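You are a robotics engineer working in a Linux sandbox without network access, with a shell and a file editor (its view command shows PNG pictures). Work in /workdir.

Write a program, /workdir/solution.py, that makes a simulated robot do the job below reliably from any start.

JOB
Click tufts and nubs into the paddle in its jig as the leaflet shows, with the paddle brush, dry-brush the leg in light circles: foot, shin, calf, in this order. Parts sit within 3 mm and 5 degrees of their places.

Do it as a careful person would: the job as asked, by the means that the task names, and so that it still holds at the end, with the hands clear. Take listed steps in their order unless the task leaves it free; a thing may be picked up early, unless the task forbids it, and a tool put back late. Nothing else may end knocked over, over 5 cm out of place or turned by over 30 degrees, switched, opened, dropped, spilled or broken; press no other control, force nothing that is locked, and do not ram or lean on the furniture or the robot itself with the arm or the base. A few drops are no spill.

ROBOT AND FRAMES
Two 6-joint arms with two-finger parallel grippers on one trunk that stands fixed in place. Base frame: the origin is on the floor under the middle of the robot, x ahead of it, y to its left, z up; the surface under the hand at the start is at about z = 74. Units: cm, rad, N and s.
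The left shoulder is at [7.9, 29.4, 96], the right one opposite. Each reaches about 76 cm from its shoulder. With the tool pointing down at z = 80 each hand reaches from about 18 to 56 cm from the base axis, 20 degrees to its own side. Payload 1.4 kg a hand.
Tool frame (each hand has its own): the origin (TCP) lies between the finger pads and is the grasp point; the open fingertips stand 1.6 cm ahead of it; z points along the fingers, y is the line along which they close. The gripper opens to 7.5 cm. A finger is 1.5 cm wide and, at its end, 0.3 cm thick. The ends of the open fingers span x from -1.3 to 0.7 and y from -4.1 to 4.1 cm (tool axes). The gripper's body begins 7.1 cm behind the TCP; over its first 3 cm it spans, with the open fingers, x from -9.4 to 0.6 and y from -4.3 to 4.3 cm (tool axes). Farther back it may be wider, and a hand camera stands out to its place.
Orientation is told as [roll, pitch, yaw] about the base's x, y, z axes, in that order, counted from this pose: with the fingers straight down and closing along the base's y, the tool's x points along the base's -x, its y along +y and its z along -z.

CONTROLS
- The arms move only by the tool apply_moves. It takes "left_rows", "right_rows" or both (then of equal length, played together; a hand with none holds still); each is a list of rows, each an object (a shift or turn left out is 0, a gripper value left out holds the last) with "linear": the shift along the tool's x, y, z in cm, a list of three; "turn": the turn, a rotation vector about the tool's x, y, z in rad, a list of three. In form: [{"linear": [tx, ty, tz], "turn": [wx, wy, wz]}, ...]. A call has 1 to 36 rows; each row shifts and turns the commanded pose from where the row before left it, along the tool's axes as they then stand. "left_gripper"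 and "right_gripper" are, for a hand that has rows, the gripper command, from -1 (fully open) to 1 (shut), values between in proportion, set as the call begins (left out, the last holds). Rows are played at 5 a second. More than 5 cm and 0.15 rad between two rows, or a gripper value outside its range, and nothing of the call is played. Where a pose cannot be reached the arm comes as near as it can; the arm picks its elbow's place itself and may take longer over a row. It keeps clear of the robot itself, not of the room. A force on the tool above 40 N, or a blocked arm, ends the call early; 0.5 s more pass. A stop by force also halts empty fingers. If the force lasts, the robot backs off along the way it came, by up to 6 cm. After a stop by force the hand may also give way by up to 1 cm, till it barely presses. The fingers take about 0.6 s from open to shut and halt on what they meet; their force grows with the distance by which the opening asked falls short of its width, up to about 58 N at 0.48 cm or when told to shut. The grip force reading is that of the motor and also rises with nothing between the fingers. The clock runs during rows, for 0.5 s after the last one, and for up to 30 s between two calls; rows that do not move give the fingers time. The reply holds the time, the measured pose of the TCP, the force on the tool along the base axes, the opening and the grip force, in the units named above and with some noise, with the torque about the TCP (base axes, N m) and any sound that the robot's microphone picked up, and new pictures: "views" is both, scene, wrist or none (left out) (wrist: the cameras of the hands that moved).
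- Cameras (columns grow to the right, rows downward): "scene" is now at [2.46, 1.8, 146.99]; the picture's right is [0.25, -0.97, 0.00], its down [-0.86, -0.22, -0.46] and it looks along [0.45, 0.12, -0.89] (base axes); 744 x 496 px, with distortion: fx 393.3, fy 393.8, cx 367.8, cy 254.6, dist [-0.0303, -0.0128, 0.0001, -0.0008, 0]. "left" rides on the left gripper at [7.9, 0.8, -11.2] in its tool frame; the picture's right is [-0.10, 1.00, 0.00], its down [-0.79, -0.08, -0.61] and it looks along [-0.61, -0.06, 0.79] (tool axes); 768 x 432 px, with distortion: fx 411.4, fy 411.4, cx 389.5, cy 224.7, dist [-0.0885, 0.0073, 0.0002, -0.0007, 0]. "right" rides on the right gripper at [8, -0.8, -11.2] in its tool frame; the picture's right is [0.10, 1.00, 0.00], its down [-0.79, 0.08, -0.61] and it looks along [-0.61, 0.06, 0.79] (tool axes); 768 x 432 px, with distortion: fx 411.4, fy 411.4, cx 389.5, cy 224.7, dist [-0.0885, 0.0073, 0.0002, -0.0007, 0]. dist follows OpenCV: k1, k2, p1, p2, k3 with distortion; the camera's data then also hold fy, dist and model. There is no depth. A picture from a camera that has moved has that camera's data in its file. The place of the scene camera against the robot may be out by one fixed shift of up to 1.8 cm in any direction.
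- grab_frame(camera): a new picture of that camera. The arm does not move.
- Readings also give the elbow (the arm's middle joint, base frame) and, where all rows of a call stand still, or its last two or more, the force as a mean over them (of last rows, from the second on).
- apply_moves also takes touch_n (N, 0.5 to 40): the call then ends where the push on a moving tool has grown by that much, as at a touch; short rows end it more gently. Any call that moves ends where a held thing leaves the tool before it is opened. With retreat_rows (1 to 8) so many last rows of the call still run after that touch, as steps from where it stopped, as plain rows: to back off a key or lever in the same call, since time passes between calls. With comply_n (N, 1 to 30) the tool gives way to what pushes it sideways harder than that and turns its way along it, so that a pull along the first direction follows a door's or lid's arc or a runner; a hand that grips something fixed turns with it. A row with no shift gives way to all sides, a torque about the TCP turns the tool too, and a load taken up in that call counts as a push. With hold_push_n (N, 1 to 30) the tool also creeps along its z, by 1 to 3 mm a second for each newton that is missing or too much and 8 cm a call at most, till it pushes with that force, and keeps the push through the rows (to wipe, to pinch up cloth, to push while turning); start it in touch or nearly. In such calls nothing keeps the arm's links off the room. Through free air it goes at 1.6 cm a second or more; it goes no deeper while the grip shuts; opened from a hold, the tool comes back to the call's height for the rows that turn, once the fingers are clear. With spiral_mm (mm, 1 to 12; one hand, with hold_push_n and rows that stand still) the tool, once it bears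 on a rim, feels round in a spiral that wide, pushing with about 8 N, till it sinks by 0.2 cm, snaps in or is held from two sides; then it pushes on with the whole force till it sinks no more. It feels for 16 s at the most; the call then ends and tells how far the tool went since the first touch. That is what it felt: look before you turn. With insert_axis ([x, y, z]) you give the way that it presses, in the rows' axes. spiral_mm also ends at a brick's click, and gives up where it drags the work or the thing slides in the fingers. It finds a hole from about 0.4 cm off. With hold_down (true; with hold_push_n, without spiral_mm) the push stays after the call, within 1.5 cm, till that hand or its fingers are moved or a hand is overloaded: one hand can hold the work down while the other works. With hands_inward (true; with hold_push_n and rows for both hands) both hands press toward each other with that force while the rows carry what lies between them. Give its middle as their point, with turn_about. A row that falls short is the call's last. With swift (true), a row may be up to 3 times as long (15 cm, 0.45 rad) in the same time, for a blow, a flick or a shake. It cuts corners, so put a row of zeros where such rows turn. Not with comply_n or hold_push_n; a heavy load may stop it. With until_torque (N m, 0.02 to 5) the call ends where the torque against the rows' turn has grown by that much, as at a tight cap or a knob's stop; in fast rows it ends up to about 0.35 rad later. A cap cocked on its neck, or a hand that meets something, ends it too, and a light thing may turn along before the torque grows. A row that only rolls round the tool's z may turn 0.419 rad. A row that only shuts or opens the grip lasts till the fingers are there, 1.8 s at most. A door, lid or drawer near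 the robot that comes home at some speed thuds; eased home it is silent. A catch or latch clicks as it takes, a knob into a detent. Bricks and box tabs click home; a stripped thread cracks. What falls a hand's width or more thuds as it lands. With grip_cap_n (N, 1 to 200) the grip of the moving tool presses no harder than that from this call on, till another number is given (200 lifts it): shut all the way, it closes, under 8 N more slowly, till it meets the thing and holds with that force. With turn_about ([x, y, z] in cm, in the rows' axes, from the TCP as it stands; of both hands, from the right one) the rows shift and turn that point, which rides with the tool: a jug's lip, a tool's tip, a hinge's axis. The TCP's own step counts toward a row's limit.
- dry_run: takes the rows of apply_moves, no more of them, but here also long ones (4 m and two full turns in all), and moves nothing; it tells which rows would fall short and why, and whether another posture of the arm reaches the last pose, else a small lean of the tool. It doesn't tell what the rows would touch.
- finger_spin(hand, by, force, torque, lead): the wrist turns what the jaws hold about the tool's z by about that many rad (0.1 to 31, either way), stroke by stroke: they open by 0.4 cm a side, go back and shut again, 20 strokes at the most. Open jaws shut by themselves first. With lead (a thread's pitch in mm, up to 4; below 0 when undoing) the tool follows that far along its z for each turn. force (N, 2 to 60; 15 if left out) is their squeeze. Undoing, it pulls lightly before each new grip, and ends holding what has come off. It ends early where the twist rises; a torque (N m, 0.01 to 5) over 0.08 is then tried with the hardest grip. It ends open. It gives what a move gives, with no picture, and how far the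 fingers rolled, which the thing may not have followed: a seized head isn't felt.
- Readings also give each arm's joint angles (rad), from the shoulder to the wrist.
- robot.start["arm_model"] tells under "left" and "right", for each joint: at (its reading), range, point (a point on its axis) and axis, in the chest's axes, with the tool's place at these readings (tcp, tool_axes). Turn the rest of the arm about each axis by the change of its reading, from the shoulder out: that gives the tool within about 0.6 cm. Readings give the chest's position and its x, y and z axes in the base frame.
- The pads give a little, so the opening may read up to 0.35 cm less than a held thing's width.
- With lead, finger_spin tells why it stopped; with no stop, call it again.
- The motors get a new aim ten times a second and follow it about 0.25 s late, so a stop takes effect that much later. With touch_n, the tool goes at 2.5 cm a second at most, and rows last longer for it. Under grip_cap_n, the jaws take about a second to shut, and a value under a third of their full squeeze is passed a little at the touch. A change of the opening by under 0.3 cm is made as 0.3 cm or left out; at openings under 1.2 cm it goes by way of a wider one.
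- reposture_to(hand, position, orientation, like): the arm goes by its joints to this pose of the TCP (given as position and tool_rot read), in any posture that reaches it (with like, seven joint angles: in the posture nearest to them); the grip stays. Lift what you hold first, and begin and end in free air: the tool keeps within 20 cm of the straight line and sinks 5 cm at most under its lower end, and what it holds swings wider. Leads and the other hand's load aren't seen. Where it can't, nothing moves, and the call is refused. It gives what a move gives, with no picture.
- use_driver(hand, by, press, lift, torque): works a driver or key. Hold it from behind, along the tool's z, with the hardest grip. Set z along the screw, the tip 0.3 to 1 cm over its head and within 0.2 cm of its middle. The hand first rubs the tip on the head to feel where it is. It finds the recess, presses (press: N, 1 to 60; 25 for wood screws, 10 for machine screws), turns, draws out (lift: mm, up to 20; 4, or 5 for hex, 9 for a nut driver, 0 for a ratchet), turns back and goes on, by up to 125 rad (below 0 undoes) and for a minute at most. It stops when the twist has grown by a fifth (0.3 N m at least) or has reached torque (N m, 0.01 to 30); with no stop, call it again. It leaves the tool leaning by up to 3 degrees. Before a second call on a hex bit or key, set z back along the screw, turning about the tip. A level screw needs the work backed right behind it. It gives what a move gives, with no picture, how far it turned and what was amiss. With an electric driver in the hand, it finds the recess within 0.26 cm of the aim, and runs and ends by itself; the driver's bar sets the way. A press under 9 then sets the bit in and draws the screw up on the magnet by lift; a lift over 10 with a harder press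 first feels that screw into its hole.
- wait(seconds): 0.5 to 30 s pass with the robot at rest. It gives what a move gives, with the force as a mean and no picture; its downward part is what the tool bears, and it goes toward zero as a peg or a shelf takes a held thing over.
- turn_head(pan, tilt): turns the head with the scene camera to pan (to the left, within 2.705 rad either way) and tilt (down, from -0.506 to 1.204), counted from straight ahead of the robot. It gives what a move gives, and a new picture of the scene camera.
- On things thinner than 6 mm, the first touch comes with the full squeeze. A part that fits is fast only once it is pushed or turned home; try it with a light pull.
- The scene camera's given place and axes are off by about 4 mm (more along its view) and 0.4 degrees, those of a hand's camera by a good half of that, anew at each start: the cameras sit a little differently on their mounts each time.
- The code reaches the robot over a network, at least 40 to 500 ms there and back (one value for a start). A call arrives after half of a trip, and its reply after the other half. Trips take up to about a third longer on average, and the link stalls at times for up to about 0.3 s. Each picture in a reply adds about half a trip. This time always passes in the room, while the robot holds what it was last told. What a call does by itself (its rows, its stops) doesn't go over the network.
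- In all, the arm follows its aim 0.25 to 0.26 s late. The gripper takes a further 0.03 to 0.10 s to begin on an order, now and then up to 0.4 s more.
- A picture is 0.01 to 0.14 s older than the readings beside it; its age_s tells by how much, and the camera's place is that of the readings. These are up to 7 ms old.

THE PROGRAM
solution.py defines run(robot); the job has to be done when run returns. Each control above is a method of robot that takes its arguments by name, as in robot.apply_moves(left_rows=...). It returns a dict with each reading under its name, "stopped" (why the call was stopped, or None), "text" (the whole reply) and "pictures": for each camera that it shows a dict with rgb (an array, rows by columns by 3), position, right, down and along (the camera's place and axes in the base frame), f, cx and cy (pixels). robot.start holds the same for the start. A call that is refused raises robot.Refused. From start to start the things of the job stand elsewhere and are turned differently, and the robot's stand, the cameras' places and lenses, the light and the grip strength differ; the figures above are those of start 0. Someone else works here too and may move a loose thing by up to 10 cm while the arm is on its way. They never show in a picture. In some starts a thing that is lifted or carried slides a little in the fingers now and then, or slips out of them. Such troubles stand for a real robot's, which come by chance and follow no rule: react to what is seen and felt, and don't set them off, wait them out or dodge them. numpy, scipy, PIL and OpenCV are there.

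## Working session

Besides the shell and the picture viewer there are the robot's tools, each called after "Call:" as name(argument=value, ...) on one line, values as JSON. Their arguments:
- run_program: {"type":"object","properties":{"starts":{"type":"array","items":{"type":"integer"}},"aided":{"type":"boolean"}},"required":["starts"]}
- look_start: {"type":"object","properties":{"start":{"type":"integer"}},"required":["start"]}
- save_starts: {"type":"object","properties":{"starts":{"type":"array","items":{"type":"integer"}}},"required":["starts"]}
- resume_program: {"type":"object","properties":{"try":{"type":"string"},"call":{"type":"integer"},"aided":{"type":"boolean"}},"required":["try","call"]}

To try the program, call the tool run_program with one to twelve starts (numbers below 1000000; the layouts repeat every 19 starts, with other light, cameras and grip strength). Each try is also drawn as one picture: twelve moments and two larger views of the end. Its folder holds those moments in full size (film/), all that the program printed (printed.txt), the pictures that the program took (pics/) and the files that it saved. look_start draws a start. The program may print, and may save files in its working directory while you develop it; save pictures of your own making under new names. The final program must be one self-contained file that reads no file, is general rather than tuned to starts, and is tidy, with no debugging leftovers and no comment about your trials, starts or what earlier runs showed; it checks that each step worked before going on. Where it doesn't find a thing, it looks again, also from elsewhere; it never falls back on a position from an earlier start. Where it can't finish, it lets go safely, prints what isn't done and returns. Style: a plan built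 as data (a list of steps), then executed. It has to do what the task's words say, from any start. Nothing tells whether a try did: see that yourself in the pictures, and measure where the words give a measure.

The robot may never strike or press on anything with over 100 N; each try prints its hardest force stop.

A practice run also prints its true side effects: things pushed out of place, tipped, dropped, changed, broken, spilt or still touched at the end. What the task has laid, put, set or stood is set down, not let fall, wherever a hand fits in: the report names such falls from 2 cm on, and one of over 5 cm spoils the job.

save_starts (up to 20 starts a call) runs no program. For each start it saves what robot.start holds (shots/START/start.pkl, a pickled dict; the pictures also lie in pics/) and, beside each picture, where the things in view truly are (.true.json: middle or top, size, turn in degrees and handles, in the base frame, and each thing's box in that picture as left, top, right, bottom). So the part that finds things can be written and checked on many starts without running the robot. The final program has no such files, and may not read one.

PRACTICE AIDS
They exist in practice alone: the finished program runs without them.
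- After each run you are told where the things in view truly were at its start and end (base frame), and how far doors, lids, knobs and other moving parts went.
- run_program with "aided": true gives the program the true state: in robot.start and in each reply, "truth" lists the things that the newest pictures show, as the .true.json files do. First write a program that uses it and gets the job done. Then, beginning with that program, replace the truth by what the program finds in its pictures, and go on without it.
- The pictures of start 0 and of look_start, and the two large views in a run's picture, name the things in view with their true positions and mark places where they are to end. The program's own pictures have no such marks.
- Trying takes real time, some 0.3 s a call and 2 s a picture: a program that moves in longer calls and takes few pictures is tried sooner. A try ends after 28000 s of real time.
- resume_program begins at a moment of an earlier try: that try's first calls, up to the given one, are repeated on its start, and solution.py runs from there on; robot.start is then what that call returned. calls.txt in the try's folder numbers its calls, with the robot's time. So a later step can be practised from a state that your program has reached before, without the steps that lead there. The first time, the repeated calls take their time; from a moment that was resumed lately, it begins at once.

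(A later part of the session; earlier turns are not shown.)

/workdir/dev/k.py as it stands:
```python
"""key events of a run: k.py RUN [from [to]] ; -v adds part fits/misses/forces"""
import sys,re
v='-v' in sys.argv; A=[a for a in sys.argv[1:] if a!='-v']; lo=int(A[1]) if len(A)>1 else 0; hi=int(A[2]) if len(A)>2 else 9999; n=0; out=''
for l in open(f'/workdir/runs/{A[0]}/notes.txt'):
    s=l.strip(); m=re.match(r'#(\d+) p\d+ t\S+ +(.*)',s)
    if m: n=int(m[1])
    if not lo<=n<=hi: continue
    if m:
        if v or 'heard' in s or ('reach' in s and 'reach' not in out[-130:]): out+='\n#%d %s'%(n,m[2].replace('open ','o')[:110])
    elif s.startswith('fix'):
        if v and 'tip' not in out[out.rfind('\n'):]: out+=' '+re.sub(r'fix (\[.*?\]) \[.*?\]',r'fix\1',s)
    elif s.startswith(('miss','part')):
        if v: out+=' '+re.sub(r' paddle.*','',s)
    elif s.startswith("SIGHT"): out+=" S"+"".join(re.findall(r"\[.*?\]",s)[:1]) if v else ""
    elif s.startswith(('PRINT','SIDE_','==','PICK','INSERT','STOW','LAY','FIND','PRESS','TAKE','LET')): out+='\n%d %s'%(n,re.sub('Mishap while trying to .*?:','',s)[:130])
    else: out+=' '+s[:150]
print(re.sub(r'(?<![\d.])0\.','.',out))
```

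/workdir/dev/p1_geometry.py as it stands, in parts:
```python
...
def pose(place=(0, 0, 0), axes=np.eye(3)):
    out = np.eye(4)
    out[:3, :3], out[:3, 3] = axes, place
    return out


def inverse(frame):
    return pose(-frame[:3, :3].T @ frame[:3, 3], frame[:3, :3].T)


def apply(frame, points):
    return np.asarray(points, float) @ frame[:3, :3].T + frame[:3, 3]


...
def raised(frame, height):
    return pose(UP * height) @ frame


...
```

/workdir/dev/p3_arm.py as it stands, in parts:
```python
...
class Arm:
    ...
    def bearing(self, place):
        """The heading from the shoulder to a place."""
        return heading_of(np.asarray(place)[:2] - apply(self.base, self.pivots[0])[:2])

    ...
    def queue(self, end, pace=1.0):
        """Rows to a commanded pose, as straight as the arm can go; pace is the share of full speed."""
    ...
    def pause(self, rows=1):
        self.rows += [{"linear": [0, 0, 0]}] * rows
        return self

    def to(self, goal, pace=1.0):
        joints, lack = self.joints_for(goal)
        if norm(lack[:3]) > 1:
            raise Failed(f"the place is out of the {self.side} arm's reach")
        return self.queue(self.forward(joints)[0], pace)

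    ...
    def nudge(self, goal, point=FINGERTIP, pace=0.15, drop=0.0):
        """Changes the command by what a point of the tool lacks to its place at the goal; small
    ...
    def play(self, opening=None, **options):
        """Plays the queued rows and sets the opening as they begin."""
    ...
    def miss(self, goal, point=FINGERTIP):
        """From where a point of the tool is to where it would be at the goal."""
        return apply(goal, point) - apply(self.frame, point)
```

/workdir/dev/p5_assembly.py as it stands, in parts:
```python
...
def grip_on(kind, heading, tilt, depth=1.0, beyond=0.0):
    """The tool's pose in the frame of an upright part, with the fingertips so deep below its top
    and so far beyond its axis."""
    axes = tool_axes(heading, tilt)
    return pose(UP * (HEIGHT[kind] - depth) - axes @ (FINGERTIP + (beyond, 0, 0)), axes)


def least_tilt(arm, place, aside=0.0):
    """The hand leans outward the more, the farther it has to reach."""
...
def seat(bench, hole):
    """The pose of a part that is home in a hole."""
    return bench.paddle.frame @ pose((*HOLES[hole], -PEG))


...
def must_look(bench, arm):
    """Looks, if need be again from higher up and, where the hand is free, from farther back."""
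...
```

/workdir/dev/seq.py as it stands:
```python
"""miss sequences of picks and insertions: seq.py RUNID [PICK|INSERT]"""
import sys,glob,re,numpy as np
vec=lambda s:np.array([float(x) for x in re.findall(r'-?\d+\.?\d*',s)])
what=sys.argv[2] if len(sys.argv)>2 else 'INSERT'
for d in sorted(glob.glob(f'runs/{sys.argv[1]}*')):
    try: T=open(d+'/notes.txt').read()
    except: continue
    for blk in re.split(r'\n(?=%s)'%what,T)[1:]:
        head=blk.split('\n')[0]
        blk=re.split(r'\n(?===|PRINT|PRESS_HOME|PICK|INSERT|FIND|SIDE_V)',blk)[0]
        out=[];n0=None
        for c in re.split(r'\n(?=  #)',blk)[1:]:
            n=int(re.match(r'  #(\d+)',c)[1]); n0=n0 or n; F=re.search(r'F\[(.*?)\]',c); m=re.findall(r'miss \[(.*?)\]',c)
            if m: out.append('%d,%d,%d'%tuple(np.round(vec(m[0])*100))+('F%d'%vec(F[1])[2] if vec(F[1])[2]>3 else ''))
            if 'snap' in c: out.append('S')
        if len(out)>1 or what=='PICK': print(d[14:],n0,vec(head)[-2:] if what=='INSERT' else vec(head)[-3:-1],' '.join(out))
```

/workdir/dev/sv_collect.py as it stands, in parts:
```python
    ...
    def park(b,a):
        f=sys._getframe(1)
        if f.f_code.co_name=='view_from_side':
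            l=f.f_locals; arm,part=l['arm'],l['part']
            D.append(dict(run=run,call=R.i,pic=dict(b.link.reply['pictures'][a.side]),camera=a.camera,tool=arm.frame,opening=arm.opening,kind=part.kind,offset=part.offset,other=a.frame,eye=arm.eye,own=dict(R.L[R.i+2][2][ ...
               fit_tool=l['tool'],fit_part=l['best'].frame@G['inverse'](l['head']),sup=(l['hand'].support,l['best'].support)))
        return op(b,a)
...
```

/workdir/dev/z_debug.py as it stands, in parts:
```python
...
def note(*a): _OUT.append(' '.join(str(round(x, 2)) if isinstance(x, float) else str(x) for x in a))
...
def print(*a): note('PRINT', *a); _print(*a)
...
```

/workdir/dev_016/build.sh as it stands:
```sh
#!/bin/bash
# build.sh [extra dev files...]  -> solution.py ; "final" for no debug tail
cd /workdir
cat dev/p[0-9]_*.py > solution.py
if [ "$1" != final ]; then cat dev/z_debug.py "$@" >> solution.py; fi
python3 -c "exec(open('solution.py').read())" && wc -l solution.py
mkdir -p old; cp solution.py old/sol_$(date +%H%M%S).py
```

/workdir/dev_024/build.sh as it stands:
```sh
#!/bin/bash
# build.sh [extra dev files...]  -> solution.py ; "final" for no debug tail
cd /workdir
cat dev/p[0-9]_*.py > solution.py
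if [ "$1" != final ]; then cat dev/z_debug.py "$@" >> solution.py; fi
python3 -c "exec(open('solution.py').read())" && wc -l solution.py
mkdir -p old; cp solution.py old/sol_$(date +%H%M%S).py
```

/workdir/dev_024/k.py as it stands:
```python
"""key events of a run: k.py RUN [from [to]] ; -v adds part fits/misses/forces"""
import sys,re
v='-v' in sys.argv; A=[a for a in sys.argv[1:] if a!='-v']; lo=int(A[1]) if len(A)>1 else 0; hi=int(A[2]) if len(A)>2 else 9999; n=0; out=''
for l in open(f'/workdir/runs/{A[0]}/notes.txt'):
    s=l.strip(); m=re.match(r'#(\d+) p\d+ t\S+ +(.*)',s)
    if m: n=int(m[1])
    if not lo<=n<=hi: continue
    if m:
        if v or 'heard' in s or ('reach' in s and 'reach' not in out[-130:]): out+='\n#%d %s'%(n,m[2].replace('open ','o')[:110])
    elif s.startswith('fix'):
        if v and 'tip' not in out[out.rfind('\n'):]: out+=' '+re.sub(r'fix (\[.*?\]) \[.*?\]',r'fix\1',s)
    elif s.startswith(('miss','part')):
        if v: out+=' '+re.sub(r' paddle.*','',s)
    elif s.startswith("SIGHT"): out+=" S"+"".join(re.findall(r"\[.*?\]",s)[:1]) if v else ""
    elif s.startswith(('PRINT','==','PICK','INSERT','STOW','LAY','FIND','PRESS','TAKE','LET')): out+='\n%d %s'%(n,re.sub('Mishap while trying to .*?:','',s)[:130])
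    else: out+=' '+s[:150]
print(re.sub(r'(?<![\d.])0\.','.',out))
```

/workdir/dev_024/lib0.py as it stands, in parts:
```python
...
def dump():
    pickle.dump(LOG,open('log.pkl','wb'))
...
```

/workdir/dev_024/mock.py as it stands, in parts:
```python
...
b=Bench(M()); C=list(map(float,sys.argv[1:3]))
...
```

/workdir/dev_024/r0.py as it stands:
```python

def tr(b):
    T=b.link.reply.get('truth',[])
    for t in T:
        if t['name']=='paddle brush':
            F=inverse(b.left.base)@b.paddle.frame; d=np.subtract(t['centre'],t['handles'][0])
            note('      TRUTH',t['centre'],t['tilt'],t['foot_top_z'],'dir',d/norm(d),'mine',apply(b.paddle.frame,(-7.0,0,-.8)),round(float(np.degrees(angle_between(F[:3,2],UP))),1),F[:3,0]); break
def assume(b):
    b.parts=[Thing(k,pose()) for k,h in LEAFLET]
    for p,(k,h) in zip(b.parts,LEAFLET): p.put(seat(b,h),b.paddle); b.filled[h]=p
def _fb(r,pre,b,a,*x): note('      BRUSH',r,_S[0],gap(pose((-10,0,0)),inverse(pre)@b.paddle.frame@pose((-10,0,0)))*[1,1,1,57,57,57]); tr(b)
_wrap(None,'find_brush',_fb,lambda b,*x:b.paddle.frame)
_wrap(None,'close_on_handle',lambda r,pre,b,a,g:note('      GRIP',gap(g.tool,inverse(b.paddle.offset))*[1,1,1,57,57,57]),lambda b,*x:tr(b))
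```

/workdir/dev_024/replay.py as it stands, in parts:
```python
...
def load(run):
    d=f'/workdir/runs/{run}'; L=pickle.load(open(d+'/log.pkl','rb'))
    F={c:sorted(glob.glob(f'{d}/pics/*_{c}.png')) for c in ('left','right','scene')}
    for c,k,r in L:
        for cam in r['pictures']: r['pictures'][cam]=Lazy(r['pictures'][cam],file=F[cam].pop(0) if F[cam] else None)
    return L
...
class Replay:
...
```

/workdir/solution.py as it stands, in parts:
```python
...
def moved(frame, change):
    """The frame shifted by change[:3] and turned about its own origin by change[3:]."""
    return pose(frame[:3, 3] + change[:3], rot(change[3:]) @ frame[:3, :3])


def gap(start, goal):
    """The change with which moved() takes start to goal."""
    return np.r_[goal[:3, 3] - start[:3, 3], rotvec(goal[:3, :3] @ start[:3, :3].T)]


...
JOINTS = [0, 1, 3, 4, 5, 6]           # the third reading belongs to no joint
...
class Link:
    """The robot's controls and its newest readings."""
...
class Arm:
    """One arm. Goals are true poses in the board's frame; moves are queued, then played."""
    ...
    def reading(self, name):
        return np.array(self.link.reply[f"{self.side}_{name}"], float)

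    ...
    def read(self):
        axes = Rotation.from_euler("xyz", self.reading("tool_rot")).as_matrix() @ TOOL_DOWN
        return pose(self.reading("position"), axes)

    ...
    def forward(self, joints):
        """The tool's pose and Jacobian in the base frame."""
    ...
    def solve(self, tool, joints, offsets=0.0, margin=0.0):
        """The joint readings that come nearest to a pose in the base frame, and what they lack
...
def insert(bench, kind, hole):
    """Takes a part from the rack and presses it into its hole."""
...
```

```bash
cd /workdir; cat > dev/e15.py <<'E'

# experiment: repeatability of nudges by drop profile
def _exp(b):
    r = np.random.default_rng(1); R = []; a = b.left
    place = seat(b, 'tip')[:3, 3]; tilt = least_tilt(a, place) + 0.05
    home = pose(place) @ grip_on('pale', a.bearing(place) + 0.3, tilt); pt = apply(inverse(home), place)
    park(b, b.right); a.to(raised(home, 6), 0.8).pause().to(raised(home, 3.4), 0.25).pause().play(1.6, views='wrist'); must_look(b, a)
    def go(goal, drop, slow, step):
        keep = a.command, a.aim, a.trail
        a.nudge(goal, pt); end = a.command; a.rows = []; a.command, a.aim, a.trail = keep
        if drop: a.queue(raised(end, drop), .15).pause()
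        if drop > slow: a.queue(raised(end, slow), .15)
        a.queue(end, step / 4.5).pause().play(views='wrist'); must_look(b, a)
        return np.r_[a.miss(goal, pt), (a.aim - a.joints) * 1e3, a.push]
    for prof in ((1, 1, .51), (1.6, 1.6, .21), (1.6, .6, .101), (2.2, .9, .151), (1, 1, .101)):
        go(raised(home, 1.2), *prof)
        for k in range(7):
            goal = pose(r.normal(size=3) * .15) @ raised(home, 1.2)
            m = go(goal, *prof); R.append((prof, k, m)); note('RES', prof, m)
        m = go(raised(goal, -.6), 0, 0, prof[2]); R.append((prof, 9, m)); note('DESC', m)
    pickle.dump(R, open('res.pkl', 'wb'))
PLAN = PLAN[:2] + PLAN[4:5] + [('exp', _exp, ())] + PLAN[-1:]
E
dev/build.sh dev/r0.py dev/e15.py; cat dev/mock.py | head -50
```

```text
1821 solution.py
"""kinematic dry run of the brush steps: no pictures; prints clearances. usage: mock.py cx cy"""
import sys; sys.path.insert(0,'/workdir/dev'); from replay import *
exec(open('/workdir/solution.py').read())
from scipy.spatial import cKDTree
class M:
    class Refused(Exception): pass
    def __init__(s): s.start=dict(load('010_start0')[0][2]); s.start.pop('truth',0); s.r=dict(s.start); s.rows=0
    def apply_moves(s,**k):
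        side='left' if 'left_rows' in k else 'right'; a=getattr(b,side); T=a.read; o=b.other(a); keep=a.joints
        if side+'_gripper' in k: s.r[side+'_opening']=max(3.75*(1-k[side+'_gripper']),2.34 if side=='left' else 1.5); b.link.reply[side+'_opening']=s.r[side+'_opening']
        lo=far=mg=hh=bh=99; xm=-99
        for row in k[side+'_rows']:
            T=T@moved(pose(),np.r_[row['linear'],row.get('turn',[0,0,0])]); a.joints=a.solve(T,a.joints)[0]
            P=np.vstack([x.points[::3] for x in b.brush_solids(UP*200)]); H=hand(a)
            mine=np.vstack([H,P]) if b.paddle.holder is a else H
            lo=min(lo,mine[:,2].min()); xm=max(xm,mine[:,0].max()); mg=min(mg,(a.joints-a.limits[:,0]).min(),(a.limits[:,1]-a.joints).min())
            hh=min(hh,cKDTree(hand(o)).query(H)[0].min())
            if b.paddle.holder: bh=min(bh,cKDTree(hand(b.other(b.paddle.holder))).query(P)[0].min())
        s.rows+=len(k[side+'_rows'])
        print('  %s rows %d low %.1f xmax %.1f margin %.2f hands %.1f brush-other %.1f'%(side,len(k[side+'_rows']),lo,xm,mg,hh,bh),a.joints)
        s.r[side+'_position']=T[:3,3]; s.r[side+'_tool_rot']=Rotation.from_matrix(T[:3,:3]@TOOL_DOWN).as_euler('xyz'); s.r[side+'_joint angles']=np.insert(a.joints,2,0); s.r['text']=''
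        return dict(s.r)
def hand(a):
    P=[]; S=np.linspace((0,1),(1,0),11); K=np.kron(np.kron(S,S),S)
    for s in (-1,1): P.append(K@np.array([(x,s*(a.opening/2+y),z) for z,bk,fr,t in ((1.5,-.57,.62,.28),(-5.6,-9.4,.9,2.7)) for x in (bk,fr) for y in (0,t)]))
    P+=[K@box((-9.4,1),(-4.3,4.3),(-6.6,-11)),K@box((6.5,9.8),(-2,2),(-13,-10))]
    return apply(a.frame,np.vstack(P))
b=Bench(M()); C=list(map(float,sys.argv[1:3]))
for a in b.arms: a.base=pose((-C[0],-C[1],0))
Bench.look=lambda *a:True; find_brush=look_at_leg=lambda *a:True
assume(b); b.leg=pose((-6.9,29,SKIN_Z))
for a in b.arms: park(b,a)
exec(sys.argv[3])
```

Call:
run_program(starts=[0,1,2,17], aided=true)

```text
start 0: the program ran to its end; ended at 172 s after 52 calls; force stops 0; side effects: none; picture: runs/026_start0/film.png
truly, at the start (base frame, cm): massage nub middle [32.0, -7.2, 77.2], turned -90.0 degrees; massage nub middle [39.5, -12.7, 77.2], turned -90.0 degrees; massage nub middle [47.0, 3.8, 77.2], turned -90.0 degrees; pale bristle tuft middle [32.0, 3.8, 77.5], turned -90.0 degrees; dark bristle tuft middle [39.5, -1.7, 77.5], turned -90.0 degrees; pale bristle tuft middle [47.0, -12.7, 77.5], turned -90.0 degrees; dark bristle tuft middle [32.0, -12.7, 77.5], turned -90.0 degrees; pale bristle tuft middle [39.5, -7.2, 77.5], turned -90.0 degrees; dark bristle tuft middle [47.0, -7.2, 77.5], turned -90.0 degrees; pale bristle tuft middle [47.0, -1.7, 77.5], turned -90.0 degrees; dark bristle tuft middle [32.0, -1.7, 77.5], turned -90.0 degrees; pale bristle tuft middle [39.5, 3.8, 77.5], turned -90.0 degrees; paddle brush middle [39.3, 15.3, 77.4], turned -90.0 degrees; practice leg middle [39.5, 44.3, 77.3], turned -90.0 degrees; brush work board middle [39.5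, 23.8, 75.7], turned -90.0 degrees; purple face cloth middle [30.3, -36.5, 76.8], its own corners [[32.5, -25.3, 74.3], [36.1, -37.0, 74.5], [26.8, -48.0, 74.3], [36.6, -34.8, 78.6]], 21% lying open
truly, at the end (base frame, cm): massage nub middle [32.0, -7.2, 77.2], turned -90.0 degrees; massage nub middle [39.5, -12.7, 77.2], turned -90.0 degrees; massage nub middle [47.0, 3.8, 77.2], turned -90.0 degrees; pale bristle tuft middle [32.0, 3.8, 77.5], turned -90.0 degrees; dark bristle tuft middle [39.5, -1.7, 77.5], turned -90.0 degrees; pale bristle tuft middle [47.0, -12.7, 77.5], turned -90.0 degrees; dark bristle tuft middle [32.0, -12.7, 77.5], turned -90.0 degrees; pale bristle tuft middle [39.5, -7.2, 77.5], turned -90.0 degrees; dark bristle tuft middle [47.0, -7.2, 77.5], turned -90.0 degrees; pale bristle tuft middle [47.0, -1.7, 77.5], turned -90.0 degrees; dark bristle tuft middle [32.0, -1.7, 77.5], turned -90.0 degrees; pale bristle tuft middle [39.5, 3.8, 77.5], turned -90.0 degrees; paddle brush middle [39.3, 15.3, 77.4], turned -90.0 degrees; practice leg middle [39.5, 44.3, 77.3], turned -90.0 degrees; purple face cloth middle [30.3, -36.5, 76.8], its own corners [[32.5, -25.3, 74.3], [36.1, -37.0, 74.5], [26.8, -48.0, 74.3], [36.6, -34.8, 78.6]], 21% lying open; rose soap pack middle [27.5, -59.5, 75.4], turned -87.0 degrees
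Done.

start 1: the program ran to its end; ended at 172 s after 52 calls; force stops 0; side effects: none; picture: runs/026_start1/film.png
truly, at the start (base frame, cm): massage nub middle [42.0, -2.2, 77.2], turned -90.0 degrees; massage nub middle [49.5, -7.7, 77.2], turned -90.0 degrees; massage nub middle [57.0, 8.8, 77.2], turned -90.0 degrees; pale bristle tuft middle [42.0, 8.8, 77.5], turned -90.0 degrees; dark bristle tuft middle [49.5, 3.3, 77.5], turned -90.0 degrees; pale bristle tuft middle [57.0, -7.7, 77.5], turned -90.0 degrees; dark bristle tuft middle [42.0, -7.7, 77.5], turned -90.0 degrees; pale bristle tuft middle [49.5, -2.2, 77.5], turned -90.0 degrees; dark bristle tuft middle [57.0, -2.2, 77.5], turned -90.0 degrees; pale bristle tuft middle [57.0, 3.3, 77.5], turned -90.0 degrees; dark bristle tuft middle [42.0, 3.3, 77.5], turned -90.0 degrees; pale bristle tuft middle [49.5, 8.8, 77.5], turned -90.0 degrees; paddle brush middle [49.3, 20.3, 77.4], turned -90.0 degrees; practice leg middle [49.5, 49.3, 77.3], turned -90.0 degrees; brush work board middle [49.5, 28.8, 75.7], turned -90.0 degrees; purple face cloth middle [40.2, -31.6, 76.8], its own corners [[42.5, -20.3, 74.3], [46.1, -32.0, 74.5], [36.8, -43.0, 74.3], [46.6, -29.8, 78.6]], 21% lying open
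truly, at the end (base frame, cm): massage nub middle [42.0, -2.2, 77.2], turned -90.0 degrees; massage nub middle [49.5, -7.7, 77.2], turned -90.0 degrees; massage nub middle [57.0, 8.8, 77.2], turned -90.0 degrees; pale bristle tuft middle [42.0, 8.8, 77.5], turned -90.0 degrees; dark bristle tuft middle [49.5, 3.3, 77.5], turned -90.0 degrees; pale bristle tuft middle [57.0, -7.7, 77.5], turned -90.0 degrees; dark bristle tuft middle [42.0, -7.7, 77.5], turned -90.0 degrees; pale bristle tuft middle [49.5, -2.2, 77.5], turned -90.0 degrees; dark bristle tuft middle [57.0, -2.2, 77.5], turned -90.0 degrees; pale bristle tuft middle [57.0, 3.3, 77.5], turned -90.0 degrees; dark bristle tuft middle [42.0, 3.3, 77.5], turned -90.0 degrees; pale bristle tuft middle [49.5, 8.8, 77.5], turned -90.0 degrees; paddle brush middle [49.3, 20.3, 77.4], turned -90.0 degrees; practice leg middle [49.5, 49.3, 77.3], turned -90.0 degrees; rose soap pack middle [37.5, -54.5, 75.4], turned -87.0 degrees; purple face cloth middle [40.2, -31.6, 76.8], its own corners [[42.5, -20.3, 74.3], [46.1, -32.0, 74.5], [36.8, -43.0, 74.3], [46.6, -29.8, 78.6]], 21% lying open
Done.

start 2: the program ran to its end; ended at 152 s after 52 calls; force stops 0; side effects: none; picture: runs/026_start2/film.png
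truly, at the start (base frame, cm): massage nub middle [42.0, -17.2, 77.2], turned -90.0 degrees; massage nub middle [49.5, -22.7, 77.2], turned -90.0 degrees; massage nub middle [57.0, -6.2, 77.2], turned -90.0 degrees; pale bristle tuft middle [42.0, -6.2, 77.5], turned -90.0 degrees; dark bristle tuft middle [49.5, -11.7, 77.5], turned -90.0 degrees; pale bristle tuft middle [57.0, -22.7, 77.5], turned -90.0 degrees; dark bristle tuft middle [42.0, -22.7, 77.5], turned -90.0 degrees; pale bristle tuft middle [49.5, -17.2, 77.5], turned -90.0 degrees; dark bristle tuft middle [57.0, -17.2, 77.5], turned -90.0 degrees; pale bristle tuft middle [57.0, -11.7, 77.5], turned -90.0 degrees; dark bristle tuft middle [42.0, -11.7, 77.5], turned -90.0 degrees; pale bristle tuft middle [49.5, -6.2, 77.5], turned -90.0 degrees; paddle brush middle [49.3, 5.3, 77.4], turned -90.0 degrees; practice leg middle [49.5, 34.3, 77.3], turned -90.0 degrees; purple face cloth middle [40.3, -46.5, 76.8], its own corners [[42.5, -35.3, 74.3], [46.1, -47.0, 74.5], [36.8, -57.9, 74.3], [46.6, -44.8, 78.6]], 21% lying open; brush work board middle [49.5, 13.8, 75.7], turned -90.0 degrees
truly, at the end (base frame, cm): massage nub middle [42.0, -17.2, 77.2], turned -90.0 degrees; massage nub middle [49.5, -22.7, 77.2], turned -90.0 degrees; massage nub middle [57.0, -6.2, 77.2], turned -90.0 degrees; pale bristle tuft middle [42.0, -6.2, 77.5], turned -90.0 degrees; dark bristle tuft middle [49.5, -11.7, 77.5], turned -90.0 degrees; pale bristle tuft middle [57.0, -22.7, 77.5], turned -90.0 degrees; dark bristle tuft middle [42.0, -22.7, 77.5], turned -90.0 degrees; pale bristle tuft middle [49.5, -17.2, 77.5], turned -90.0 degrees; dark bristle tuft middle [57.0, -17.2, 77.5], turned -90.0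 degrees; pale bristle tuft middle [57.0, -11.7, 77.5], turned -90.0 degrees; dark bristle tuft middle [42.0, -11.7, 77.5], turned -90.0 degrees; pale bristle tuft middle [49.5, -6.2, 77.5], turned -90.0 degrees; paddle brush middle [49.3, 5.3, 77.4], turned -90.0 degrees; practice leg middle [49.5, 34.3, 77.3], turned -90.0 degrees; purple face cloth middle [40.3, -46.5, 76.8], its own corners [[42.5, -35.3, 74.3], [46.1, -47.0, 74.5], [36.8, -57.9, 74.3], [46.6, -44.8, 78.6]], 21% lying open; rose soap pack middle [37.5, -69.5, 75.4], turned -87.0 degrees
Done.

start 17: the program ran to its end; ended at 153 s after 52 calls; force stops 0; side effects: none; picture: runs/026_start17/film.png
truly, at the start (base frame, cm): massage nub middle [37.0, -12.2, 77.2], turned -90.0 degrees; massage nub middle [44.5, -17.7, 77.2], turned -90.0 degrees; massage nub middle [52.0, -1.2, 77.2], turned -90.0 degrees; pale bristle tuft middle [37.0, -1.2, 77.5], turned -90.0 degrees; dark bristle tuft middle [44.5, -6.7, 77.5], turned -90.0 degrees; pale bristle tuft middle [52.0, -17.7, 77.5], turned -90.0 degrees; dark bristle tuft middle [37.0, -17.7, 77.5], turned -90.0 degrees; pale bristle tuft middle [44.5, -12.2, 77.5], turned -90.0 degrees; dark bristle tuft middle [52.0, -12.2, 77.5], turned -90.0 degrees; pale bristle tuft middle [52.0, -6.7, 77.5], turned -90.0 degrees; dark bristle tuft middle [37.0, -6.7, 77.5], turned -90.0 degrees; pale bristle tuft middle [44.5, -1.2, 77.5], turned -90.0 degrees; paddle brush middle [44.3, 10.3, 77.4], turned -90.0 degrees; practice leg middle [41.1, 39.1, 77.3], turned -78.0 degrees; brush work board middle [44.5, 18.8, 75.7], turned -90.0 degrees; purple face cloth middle [35.3, -41.5, 76.8], its own corners [[37.5, -30.3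, 74.3], [41.1, -42.0, 74.5], [31.8, -53.0, 74.3], [41.6, -39.8, 78.6]], 21% lying open
truly, at the end (base frame, cm): massage nub middle [37.0, -12.2, 77.2], turned -90.0 degrees; massage nub middle [44.5, -17.7, 77.2], turned -90.0 degrees; massage nub middle [52.0, -1.2, 77.2], turned -90.0 degrees; pale bristle tuft middle [37.0, -1.2, 77.5], turned -90.0 degrees; dark bristle tuft middle [44.5, -6.7, 77.5], turned -90.0 degrees; pale bristle tuft middle [52.0, -17.7, 77.5], turned -90.0 degrees; dark bristle tuft middle [37.0, -17.7, 77.5], turned -90.0 degrees; pale bristle tuft middle [44.5, -12.2, 77.5], turned -90.0 degrees; dark bristle tuft middle [52.0, -12.2, 77.5], turned -90.0 degrees; pale bristle tuft middle [52.0, -6.7, 77.5], turned -90.0 degrees; dark bristle tuft middle [37.0, -6.7, 77.5], turned -90.0 degrees; pale bristle tuft middle [44.5, -1.2, 77.5], turned -90.0 degrees; paddle brush middle [44.3, 10.3, 77.4], turned -90.0 degrees; practice leg middle [41.1, 39.1, 77.3], turned -78.0 degrees; purple face cloth middle [35.3, -41.5, 76.8], its own corners [[37.5, -30.3, 74.3], [41.1, -42.0, 74.5], [31.8, -53.0, 74.3], [41.6, -39.8, 78.6]], 21% lying open; rose soap pack middle [32.5, -64.5, 75.4], turned -87.0 degrees
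Done.
```

```bash
cd /workdir; cat > dev/an25.py <<'E'
import pickle,numpy as np,sys
f=lambda v:' '.join('%5.1f'%x for x in v)
for s in (0,17,1,2):
    R=pickle.load(open(f'runs/026_start{s}/res.pkl','rb')); print(s)
    for p in dict.fromkeys(r[0] for r in R):
        A=np.array([r[2] for r in R if r[0]==p and r[1]<9]); D=[r[2] for r in R if r[0]==p and r[1]==9][0]
        print('%-18s'%(p,),'rms',f(np.sqrt((A[:,:3]**2).mean(0))*100),'trail',f(A[:,4:7].mean(0)),'sd',f(A[:,3:9].std(0)),'desc',f((D-A[-1])[:3]*100),'->',f(D[:3]*100))
E
python3 dev/an25.py
```

```text
0
(1, 1, 0.51)       rms   7.5   5.8  10.0 trail   1.6   4.7 -11.8 sd   0.8   2.5   4.5   3.3   0.6   1.5 desc  -6.5 -14.3 -30.6 ->  -3.6  -1.3 -17.6
(1.6, 1.6, 0.21)   rms   5.4  11.1   4.5 trail   0.4   5.3  -9.1 sd   2.2   1.5   1.0   1.6   1.5   2.9 desc   3.2   7.0 -13.9 ->   2.3  -0.3  -7.2
(1.6, 0.6, 0.101)  rms  11.8  18.2   9.7 trail   1.2   3.9  -7.9 sd   1.1   3.0   4.2   3.5   1.2   2.9 desc   0.7  -0.7 -18.6 ->   2.5   1.5  -6.3
(2.2, 0.9, 0.151)  rms   7.0   8.1   6.1 trail   5.7   2.7  -9.6 sd   0.5   2.2   3.5   2.1   0.8   2.0 desc  13.4  -4.9  15.6 ->  15.5   0.6  11.8
(1, 1, 0.101)      rms   8.3   6.7  11.6 trail   4.1  15.3 -20.7 sd   0.7   1.3   5.0   4.8   0.9   1.2 desc -19.5   0.9 -18.2 ->  -4.2  -1.8  -3.6
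17
(1, 1, 0.51)       rms  10.4   5.1  20.5 trail   0.9   5.6 -10.9 sd   1.1   2.9   3.5   2.0   0.9   1.3 desc  -9.2   4.0 -30.8 ->  -4.6   4.8 -11.3
(1.6, 1.6, 0.21)   rms   5.2   5.0  11.4 trail  -9.6  23.3 -16.1 sd   1.4   3.8   4.8   1.8   1.5   3.3 desc -12.9   5.3 -11.8 -> -10.0  -1.9  -4.6
(1.6, 0.6, 0.101)  rms   8.9   5.9  15.7 trail -10.0  18.6 -12.8 sd   0.9   3.3  10.3   6.4   1.1   1.9 desc  -9.6   3.4 -29.3 -> -13.6  -1.4 -26.9
(2.2, 0.9, 0.151)  rms   8.1  10.2   9.8 trail  -8.3  23.8 -15.8 sd   1.1   3.4   6.5   3.9   0.9   1.6 desc   6.3  -2.0  29.8 ->   4.5  -1.6  18.1
(1, 1, 0.101)      rms  10.6   6.2  33.5 trail   2.4   6.3 -10.5 sd   0.8   7.3  12.7   6.9   0.7   0.9 desc  -0.9  31.0  -8.9 ->   1.0  18.3 -12.8
1
(1, 1, 0.51)       rms  15.0   6.4  29.6 trail   3.9  -0.8  -9.3 sd   0.8   4.9   7.7   6.3   1.1   1.3 desc  14.6 -19.8   5.3 ->   1.4  -9.7   2.3
(1.6, 1.6, 0.21)   rms  12.5  19.4  28.3 trail   3.8  -3.9  -7.5 sd   1.0   2.7   4.6   2.5   2.0   3.6 desc  32.0  -8.2  73.3 ->  12.9  -2.7  26.7
(1.6, 0.6, 0.101)  rms  14.8  10.7  26.8 trail   0.2   5.4 -12.6 sd   0.8   4.0   8.6   5.6   1.0   1.8 desc  47.5  28.8 104.0 ->  21.7   9.0  51.2
(2.2, 0.9, 0.151)  rms   8.1   3.5  20.6 trail   9.2 -10.1  -6.5 sd   0.6   5.2   5.4   3.7   1.0   1.7 desc  19.2  -3.3  34.0 ->  12.5   1.6  13.1
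(1, 1, 0.101)      rms  12.0   8.6  22.7 trail   4.0   8.4 -19.1 sd   1.2   4.5   9.3   5.1   0.7   1.2 desc  22.8  30.1   1.7 ->  10.3   9.2   9.6
2
(1, 1, 0.51)       rms  16.3   8.7  38.3 trail   1.9   8.6 -16.7 sd   0.6   2.4   4.9   3.5   1.0   1.3 desc  -6.7   3.8 -63.5 ->   7.6   2.6  -7.3
(1.6, 1.6, 0.21)   rms   7.8  16.5  16.6 trail   6.7  -2.5 -10.9 sd   1.5   3.6   5.0   3.8   3.3   3.5 desc  -3.6   0.8  19.1 ->  -4.7  -5.3  -9.0
(1.6, 0.6, 0.101)  rms   8.1   7.3  10.4 trail   8.5  -2.1 -13.7 sd   0.6   2.0   2.4   2.1   0.9   1.3 desc  13.6   5.7 -24.2 ->   6.8  -5.2 -12.9
(2.2, 0.9, 0.151)  rms   6.3  10.6   9.0 trail  11.3  -4.9 -13.4 sd   1.0   1.9   2.3   1.8   1.3   1.4 desc -17.0 -28.3 -25.4 ->  -9.5 -15.7  -7.0
(1, 1, 0.101)      rms  20.6  10.7  35.4 trail  15.4 -19.3  -3.0 sd   1.1   2.1   7.3   4.8   1.2   2.1 desc   3.4  13.0 -28.4 ->  -2.5  -1.6 -21.7
```

```bash
cd /workdir; python3 - <<'E'
import pickle,numpy as np
f=lambda v:' '.join('%6.1f'%x for x in v)
for s in (1,2):
    R=pickle.load(open(f'runs/026_start{s}/res.pkl','rb')); print(s)
    for p,k,m in R[8:]: print(p[0],p[2],k,f(m[:3]*100),'|',f(m[3:9]))
E
sed -n 20,21p runs/026_start1/calls.txt | cut -c1-600; grep -c "reach" runs/026_start*/notes.txt; python3 dev/k.py 026_start1 20 24 -v | cut -c1-200
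```

```text
1
1.6 0.21 0    1.8    0.3   26.3 |   -1.0    2.6   -2.0   -6.8    3.9    3.2
1.6 0.21 1   15.2   25.7    8.2 |    0.1    2.4   -3.6   -7.3    6.6    2.8
1.6 0.21 2  -11.2  -18.4  -22.8 |   -1.3    7.7   -7.8   -5.5    2.0   -4.2
1.6 0.21 3   -3.1   18.7  -11.2 |   -2.5    4.0    4.0  -12.7    1.8    0.1
1.6 0.21 4    9.7  -30.8   42.6 |   -1.5   -0.6   -0.4   -9.2    0.6   -4.1
1.6 0.21 5   16.2   17.2   14.0 |   -0.8    3.2  -10.7   -4.5    5.3    6.0
1.6 0.21 6  -19.1    5.6  -46.6 |   -3.1    7.2   -6.7   -6.7    3.4    2.1
1.6 0.21 9   12.9   -2.7   26.7 |   -3.6    2.9   -5.9   -6.9    1.7    0.4
1.6 0.101 0  -16.1   13.9  -19.0 |   -2.5    4.0   -4.6   -5.8    2.7    0.7
1.6 0.101 1   -7.2  -10.2  -12.6 |   -3.7    3.8   -0.9   -7.9    0.1   -3.6
1.6 0.101 2   -8.8   -1.5  -14.3 |   -4.1    4.9    0.9   -9.0   -0.6   -3.7
1.6 0.101 3   14.5    9.5   20.2 |   -3.3    1.2    2.0  -11.4   -0.1   -2.0
1.6 0.101 4   -8.7    1.8   -5.7 |   -2.0   -2.0    9.9  -15.1    0.2   -0.7
1.6 0.101 5   13.8    4.2   33.1 |   -3.6   -5.0    7.7  -14.8    1.2   -0.0
1.6 0.101 6  -25.8  -19.8  -52.7 |   -2.2   -5.3   23.2  -23.9    0.1   -4.2
1.6 0.101 9   21.7    9.0   51.2 |   -2.2   -9.6   16.8  -19.2    1.4    0.3
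2.2 0.151 0   -9.2   -2.1  -14.3 |   -5.2   -0.2   -3.3   -4.8   -0.5   -3.0
2.2 0.151 1   11.8    4.7   -4.3 |   -6.7    5.8  -12.3   -2.0   -1.2   -4.4
2.2 0.151 2   -6.6    3.4  -32.5 |   -6.2   10.1  -10.9   -4.7   -1.7   -5.4
2.2 0.151 3    0.4    4.1  -12.2 |   -6.7    7.5   -1.3  -13.8   -1.8   -5.1
2.2 0.151 4    7.5    1.4  -13.3 |   -7.0   15.2  -12.7   -8.0   -2.1   -4.2
2.2 0.151 5    9.2   -2.4   30.4 |   -6.6   10.2  -12.3   -8.5   -1.1   -3.6
2.2 0.151 6   -6.7    4.9  -20.9 |   -7.1   15.9  -17.9   -3.8    1.2    0.2
2.2 0.151 9   12.5    1.6   13.1 |   -7.2   13.8  -16.9   -5.1   -0.3   -0.5
1 0.101 0    0.3   -0.6   -3.3 |   -9.5    7.1    1.2  -19.3   -2.9   -7.6
1 0.101 1   -7.9   -3.9    9.2 |   -7.1    8.5   -5.9   -8.9   -1.5   -5.5
1 0.101 2  -16.6    1.0  -35.0 |   -7.8    5.8   10.0  -19.7   -3.4   -5.6
1 0.101 3   15.3    2.3   31.7 |   -9.0    4.6    4.4  -16.9   -2.9   -5.4
1 0.101 4  -15.8    7.3  -31.3 |   -7.9    5.8    9.8  -19.1   -2.1   -4.9
1 0.101 5    5.0   -0.3   15.2 |   -7.8    2.1   13.5  -22.4   -2.4   -3.4
1 0.101 6  -12.5  -20.9    7.9 |   -5.5   -6.0   25.8  -27.2   -1.6   -6.6
1 0.101 9   10.3    9.2    9.6 |   -5.4   -5.6   24.2  -29.1   -1.1   -3.6
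2
1.6 0.21 0    3.4    5.1  -11.6 |   -3.4   10.1   -8.5   -5.5    3.2    1.5
1.6 0.21 1   -3.7   21.3  -10.4 |   -1.3    9.1   -2.6   -8.9    8.2    3.3
1.6 0.21 2    0.2  -16.5    0.4 |   -5.5    7.8    1.0  -13.7    0.0   -6.1
1.6 0.21 3   19.7   21.2   25.2 |   -5.1    7.3   -6.5   -8.3    1.8   -2.3
1.6 0.21 4   -2.5  -22.2   15.6 |   -6.3    2.9   -1.8  -11.3   -3.7   -6.8
1.6 0.21 5   -1.1   12.8   -3.3 |   -4.1   -0.3    7.3  -18.3    3.1    0.2
1.6 0.21 6   -1.1   -6.1  -28.1 |   -4.9   10.0   -6.4  -10.0    1.7   -1.8
1.6 0.21 9   -4.7   -5.3   -9.0 |   -4.3   10.0   -3.6  -12.9    1.3   -2.5
1.6 0.101 0   13.3   -2.5   13.4 |   -4.1    6.6    0.7  -15.6    2.2   -0.8
1.6 0.101 1   -2.7  -11.1    8.4 |   -4.6    5.9   -0.4  -14.4    0.8   -4.4
1.6 0.101 2   -3.4   -2.0  -16.6 |   -5.1    9.3   -3.3  -11.1   -0.6   -4.1
1.6 0.101 3    8.0   10.6   -5.6 |   -4.4   10.4   -2.3  -14.7    1.4   -2.4
1.6 0.101 4    9.5   -2.8    7.8 |   -3.8    9.1   -1.2  -16.7    1.3   -3.6
1.6 0.101 5   -8.0   -2.3   -2.4 |   -3.3   11.5   -7.0  -10.9    2.0   -1.4
1.6 0.101 6   -6.9  -10.9   11.4 |   -3.5    6.9   -1.0  -12.6    0.9   -3.1
1.6 0.101 9    6.8   -5.2  -12.9 |   -2.5   12.1   -6.4  -14.8   -0.1   -2.9
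2.2 0.151 0    0.2   -9.0   -3.8 |   -4.7   12.6   -6.3  -12.6    2.3   -2.4
2.2 0.151 1   -0.2    7.4   -8.7 |   -6.7   11.5   -0.8  -15.7   -0.3   -3.7
2.2 0.151 2    5.1   -5.8    7.9 |   -5.8   12.6   -6.6  -11.5   -2.0   -6.3
2.2 0.151 3    5.1   16.9    3.4 |   -5.1   11.7   -5.0  -13.4    1.0   -2.9
2.2 0.151 4   -4.5  -11.8   -0.4 |   -6.6   11.6   -5.9  -11.1   -1.4   -5.3
2.2 0.151 5   12.1    5.1    8.1 |   -5.8   12.2   -7.6  -13.5    0.3   -2.3
2.2 0.151 6    7.5   12.6   18.4 |   -7.9    6.7   -2.5  -16.3    0.4   -3.7
2.2 0.151 9   -9.5  -15.7   -7.0 |   -7.3   11.6  -11.0   -9.8   -0.4   -3.3
1 0.101 0    5.5  -12.9   14.9 |   -6.5   13.2  -16.4   -4.4   -2.0   -7.3
1 0.101 1   18.6    2.8   30.0 |   -3.8   12.7  -22.4   -4.7   -0.5   -4.9
1 0.101 2  -36.3   -3.3  -67.4 |   -3.9   15.8  -11.3   -6.3   -0.4   -4.9
1 0.101 3   22.9   13.2   29.6 |   -5.7   15.5  -19.0   -3.5   -0.3   -3.5
1 0.101 4  -17.9  -15.1  -27.1 |   -4.1   14.4   -8.5  -10.1   -1.6   -5.0
1 0.101 5   19.8    3.1   38.1 |   -3.2   19.2  -29.8    4.3    2.0    0.0
1 0.101 6   -5.8  -14.5    6.7 |   -3.6   16.8  -27.5    3.5   -0.5   -5.1
1 0.101 9   -2.5   -1.6  -21.7 |   -1.7   21.4  -30.2    3.5   -2.0   -3.5
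20 54.1 s apply_moves
21 58.0 s apply_moves
runs/026_start0/notes.txt:0
runs/026_start1/notes.txt:0
runs/026_start17/notes.txt:0
runs/026_start2/notes.txt:0

#20 L13 o1.56 F[-2.3, -.1, 1.7] fix[.02 .26 -.01] tip [5.29 -.34 81.05] sup .95 miss [-.03 .19 -.11] RES (1.6, 1.6, .21) [-.03 .19 -.11 -2.50 4.01 4.05 -12.69 1.78 .05 1.70] miss [-.04 .45 .04]
#21 L13 o1.56 F[-.2, -1.0, .3] fix[-.06 -.16 -.06] tip [5.15 .41 80.67] sup .95 miss [.10 -.31 .43] RES (1.6, 1.6, .21) [.10 -.31 .43 -1.52 -.58 -.42 -9.17 .55 -4.10 .30] miss [-.29 -.65 .35]
#22 L14 o1.56 F[5.8, -1.6, -.7] fix[.05 .18 -.05] tip [4.72 -.41 80.88] sup .96 miss [.16 .17 .14] RES (1.6, 1.6, .21) [.16 .17 .14 -.77 3.22 -10.72 -4.49 5.33 6.03 -.70] miss [.26 .24 .01]
#23 L13 o1.56 F[1.0, .1, 1.0] fix[.00 -.31 .14] tip [5.15 -.23 81.36] sup .96 miss [-.19 .06 -.47] RES (1.6, 1.6, .21) [-.19 .06 -.47 -3.15 7.20 -6.71 -6.74 3.40 2.13 1.00] miss [-.19 .06 -1.07]
#24 L7 o1.56 F[1.9, -.6, .3] fix[-.03 .01 -.06] tip [4.87 -.16 80.03] sup .93 miss [.13 -.03 .27] DESC [.13 -.03 .27 -3.60 2.94 -5.92 -6.89 1.70 .35 .30] miss [.11 .16 .97]
```

```bash
cd /workdir; python3 dev/seq.py 024_start115; python3 dev/seq.py 024_start116 | head -14;  python3 dev/seq.py 024_start112 | head -13
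```

```text
115 13 [0.01 0.34] 24,-50,-179 -11,45,-179 26,11,-99 -15,0,-141 16,-7,-80 -17,-2,-141 4,-5,-79 2,-1,-41 S
115 29 [0.13 0.24] 15,39,-199 7,24,-177 2,-7,-129 6,1,-8F9 S
115 43 [0.13 0.38] -25,44,-244 -1,6,-172 15,0,-111 9,-1,-115 -12,0,-1F3 S
115 58 [-0.01  0.42] -4,-14,-224 5,24,-168 24,10,-94 -18,16,-148 6,2,-78 16,-3,-53F5 -25,4,-131 13,-4,-72 -3,-1,-120 -19,3,-12 S
115 75 [0.88 0.51] 23,4,-168 9,7,-193 -2,8,-139 -3,8,-116 5,4,-14F7 S
115 88 [-0.51  0.32] 79,-10,-99 -9,19,-218 -4,21,-100 20,8,-102 -21,8,-153 27,0,-74 -10,3,-135 2,-1,-8F8 S
115 105 [-0.13  0.26] -29,-2,-212 0,-5,-158 3,5,-123 -1,3,-2F5 S
115 118 [0.51 0.31] -2,36,-223 8,33,-167 -9,-7,-132 5,-12,-104 -6,-8,-124 17,-8,-58F15 -28,-2,-92 -9,-4,-91 -34,0,-143 -29,2,-117 -17,1,-94 -12,-1,5F4 S
115 138 [0.37 0.28] 9,27,-119 15,27,-159 12,4,-133 -44,9,-162 36,-14,-76 -8,-3,-124 -1,-1,-8F6 S
115 155 [-0.    0.28] 6,19,-217 -13,15,-149 18,4,-95 3,-5,-142 -6,0,-6F7 S
115 167 [0.51 0.28] -4,-18,-228 -6,23,-152 11,14,-115 5,-3,-114 4,0,-12F4 S
115 180 [-0.13  0.62] -25,1,-223 -6,-1,-161 -1,1,-128 8,0,-13F8 S
116 14 [-0.    0.52] -2,6,-243 13,1,-170 10,1,-117 -26,19,-119 24,-7,-79 -13,12,-145 8,1,-103 2,-1,-1F6 S
116 29 [0.01 0.62] 25,-24,-210 -11,-3,-168 -3,5,-123 4,2,-16F4 S
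116 42 [-0.4   0.54] 41,31,-56 -21,-20,-221 20,15,-85 -11,-8,-145 12,14,-76 -17,-7,-139 15,20,-70 -19,-7,-145 2,0,-14F5 S
116 60 [0.02 0.58] 49,-7,-224 26,1,-98 -20,23,-136 30,-5,-73 -16,13,-160 19,-5,-62 -17,10,-153 21,-12,-70 -4,-1,-71F7 15,-9,-61 10,-6,-155 40,-20,-92 -12,2,-155 29,-16,-73 17,-9,-131 11,-6,-15F6 S
116 86 [-0.03  0.77] 35,61,-228 0,8,-184 5,-5,-111 -15,6,-14 S
116 99 [-0.26  0.53] 1,-6,-207 4,12,-127 7,10,-126 8,3,-114 3,8,-66F10 30,3,-62 7,10,-143 10,-15,-103 5,-13,-119 18,-12,-56F12 -30,15,-83 6,8,-77 -34,18,-156 3,1,-69 -40,16,-145 -4,2,-70 -42,16,-139 9,0,-36F9
112 15 [-0.    0.26] -22,15,-251 -5,8,-166 -5,8,-132 12,1,-91 -1,7,-107 2,1,-13F3 S
112 29 [0.38 0.38] 22,26,-203 11,15,-171 0,-6,-129 2,-1,-12F6 S
112 42 [0.13 0.56] 33,39,-229 0,12,-167 -7,-5,-136 -4,-7,-107 2,0,-4F6 S
112 54 [-0.    0.42] 22,5,-243 2,13,-175 5,15,-127 4,5,-111 5,-3,-13F6 S
112 66 [1.01 0.37] 10,29,-205 10,26,-164 -1,16,-124 3,-4,-93 1,-1,-5 S
112 79 [-0.38  0.27] 24,10,-240 -1,17,-179 6,15,-118 4,4,-108 0,1,-3F4 S
112 93 [-0.    0.48] 22,36,-99 -15,7,-204 2,22,-72 -21,-1,-164 10,15,-72 -13,-14,-140 13,8,-78 -9,-11,-120 0,2,-12F3 S
112 111 [-0.25  0.27] 19,-3,-237 1,2,-164 5,0,-121 3,-2,-12F5 S
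112 123 [0.5  0.25] 57,35,-147 -2,33,-214 11,3,-95 -9,5,-139 -1,-4,-84 -9,1,-6F5 S
112 136 [-0.01  0.28] 10,31,-223 15,13,-166 4,3,-118 -5,0,-2F4 S
112 149 [-0.25  0.42] 37,23,-158 -12,25,-159 -14,9,-119 1,5,-109 -21,-8,-58F10 35,40,-56 18,7,-148 24,15,-53F12 -13,-21,-99 3,-12,-115 -19,-19,-113 3,5,-40F8 S
112 191 [0.11 0.48] 43,7,-220 9,11,-161 -3,4,-125 1,-1,-11F8 S
```

```bash
cd /workdir; cat > dev/an26.py <<'E'
import sys; sys.path.insert(0,'dev')
from replay import *
exec(open('solution.py').read().split('# ======== DEV')[0])
np.set_printoptions(precision=1,suppress=True,linewidth=200)
f=lambda v:' '.join('%6.1f'%x for x in v)
def series(run,dl,dt,side='left',lo=12):
    L=load(run); R=Replay(L,0); link=Link(R); a=Arm(link,side); C=a.read; out=[]
    for i,(c,k,r) in enumerate(L[1:],1):
        link.reply={**link.reply,**r}
        if side+'_rows' not in k: continue
        for row in k[side+'_rows']:
            C=C@moved(pose(),np.r_[np.round(row['linear'],dl),np.round(row.get('turn',[0,0,0]),dt)])
        q=a.solve(a.read,a.reading('joint angles')[JOINTS])[0]; aim=a.solve(C,q)[0]
        tau=np.r_[a.reading('ft_force'),100*a.reading('torque')]@a.forward(q)[1]/100
        if i>=lo: out.append(np.r_[(aim-q)*1e3,tau,gap(a.read,C)*[100,100,100,1e3,1e3,1e3]])
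    return np.array(out[:-1])
if __name__=='__main__':
  for run in('026_start1','026_start2','026_start17'):
    for dl,dt in((9,9),(2,9),(3,9),(2,3),(2,4),(9,3),(9,4),(3,3)):
        A=series(run,dl,dt); print(run,dl,dt,f(A[:,:6].std(0)),'|',f(A[:,12:].std(0)))
E
python3 dev/an26.py
```

```text
026_start1 9 9    2.9    5.7   10.4    6.9    2.5    3.7 |   10.2   13.3   19.0    1.1    2.9    2.6
026_start1 2 9    0.9    3.2    5.6    4.2    1.7    2.5 |    5.7    4.4   14.5    1.1    2.9    2.6
026_start1 3 9    2.8    5.5   10.3    7.2    2.4    3.6 |   10.1   12.8   20.0    1.1    2.9    2.6
026_start1 2 3    1.1    3.2    5.6    4.2    2.1    3.2 |    5.7    4.4   14.5    2.1    2.9    3.2
026_start1 2 4    0.9    3.2    5.7    4.3    1.5    2.4 |    5.7    4.4   14.5    1.0    2.9    2.5
026_start1 9 3    3.1    5.5   10.0    6.8    2.9    3.6 |   10.3   13.2   19.0    2.1    2.9    3.2
026_start1 9 4    2.8    5.7   10.4    6.9    2.2    3.7 |   10.3   13.3   19.0    1.0    2.9    2.5
026_start1 3 3    3.0    5.3    9.9    7.1    2.9    3.6 |   10.1   12.7   20.0    2.1    2.9    3.2
026_start2 9 9    1.7    4.9    9.3    5.9    2.4    3.1 |    8.0    9.1   15.1    1.5    2.4    2.8
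026_start2 2 9    0.9    3.1    6.2    4.7    2.1    2.5 |    5.3    5.6   14.8    1.5    2.4    2.8
026_start2 3 9    1.8    5.2   10.2    6.3    2.5    3.2 |    9.5    8.7   15.2    1.5    2.4    2.8
026_start2 2 3    1.1    3.0    6.2    4.8    4.4    5.5 |    5.2    5.5   14.8    1.9    2.4    6.3
026_start2 2 4    0.9    3.1    6.5    5.0    1.9    2.5 |    5.3    5.6   14.8    1.5    2.4    2.7
026_start2 9 3    1.9    4.1    8.2    5.4    4.7    6.2 |    8.0    9.1   15.0    1.9    2.4    6.3
026_start2 9 4    1.7    5.2   10.0    6.3    2.2    3.0 |    8.0    9.1   15.1    1.5    2.4    2.7
026_start2 3 3    2.1    4.4    9.0    5.7    4.9    6.5 |    9.5    8.6   15.2    1.9    2.4    6.3
026_start17 9 9    1.6    7.5   12.1    5.7    1.1    2.4 |   12.5    9.5   14.7    1.3    2.4    2.3
026_start17 2 9    1.0    2.9    5.1    3.9    1.3    2.6 |    4.7    5.0   11.1    1.3    2.4    2.3
026_start17 3 9    2.0    7.0   11.2    5.5    1.1    2.6 |   12.2   10.6   15.4    1.3    2.4    2.3
026_start17 2 3    1.2    3.1    5.4    4.0    2.8    3.3 |    4.7    5.0   11.1    2.1    2.4    3.3
026_start17 2 4    1.0    3.0    5.2    3.9    1.1    2.6 |    4.7    5.0   11.1    1.2    2.4    2.3
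026_start17 9 3    1.5    7.8   12.7    6.3    2.3    2.4 |   12.5    9.6   14.7    2.1    2.4    3.3
026_start17 9 4    1.7    7.5   12.2    5.8    1.1    2.5 |   12.5    9.5   14.7    1.2    2.4    2.3
026_start17 3 3    1.8    7.3   11.9    6.1    2.2    2.3 |   12.2   10.7   15.4    2.1    2.4    3.3
```

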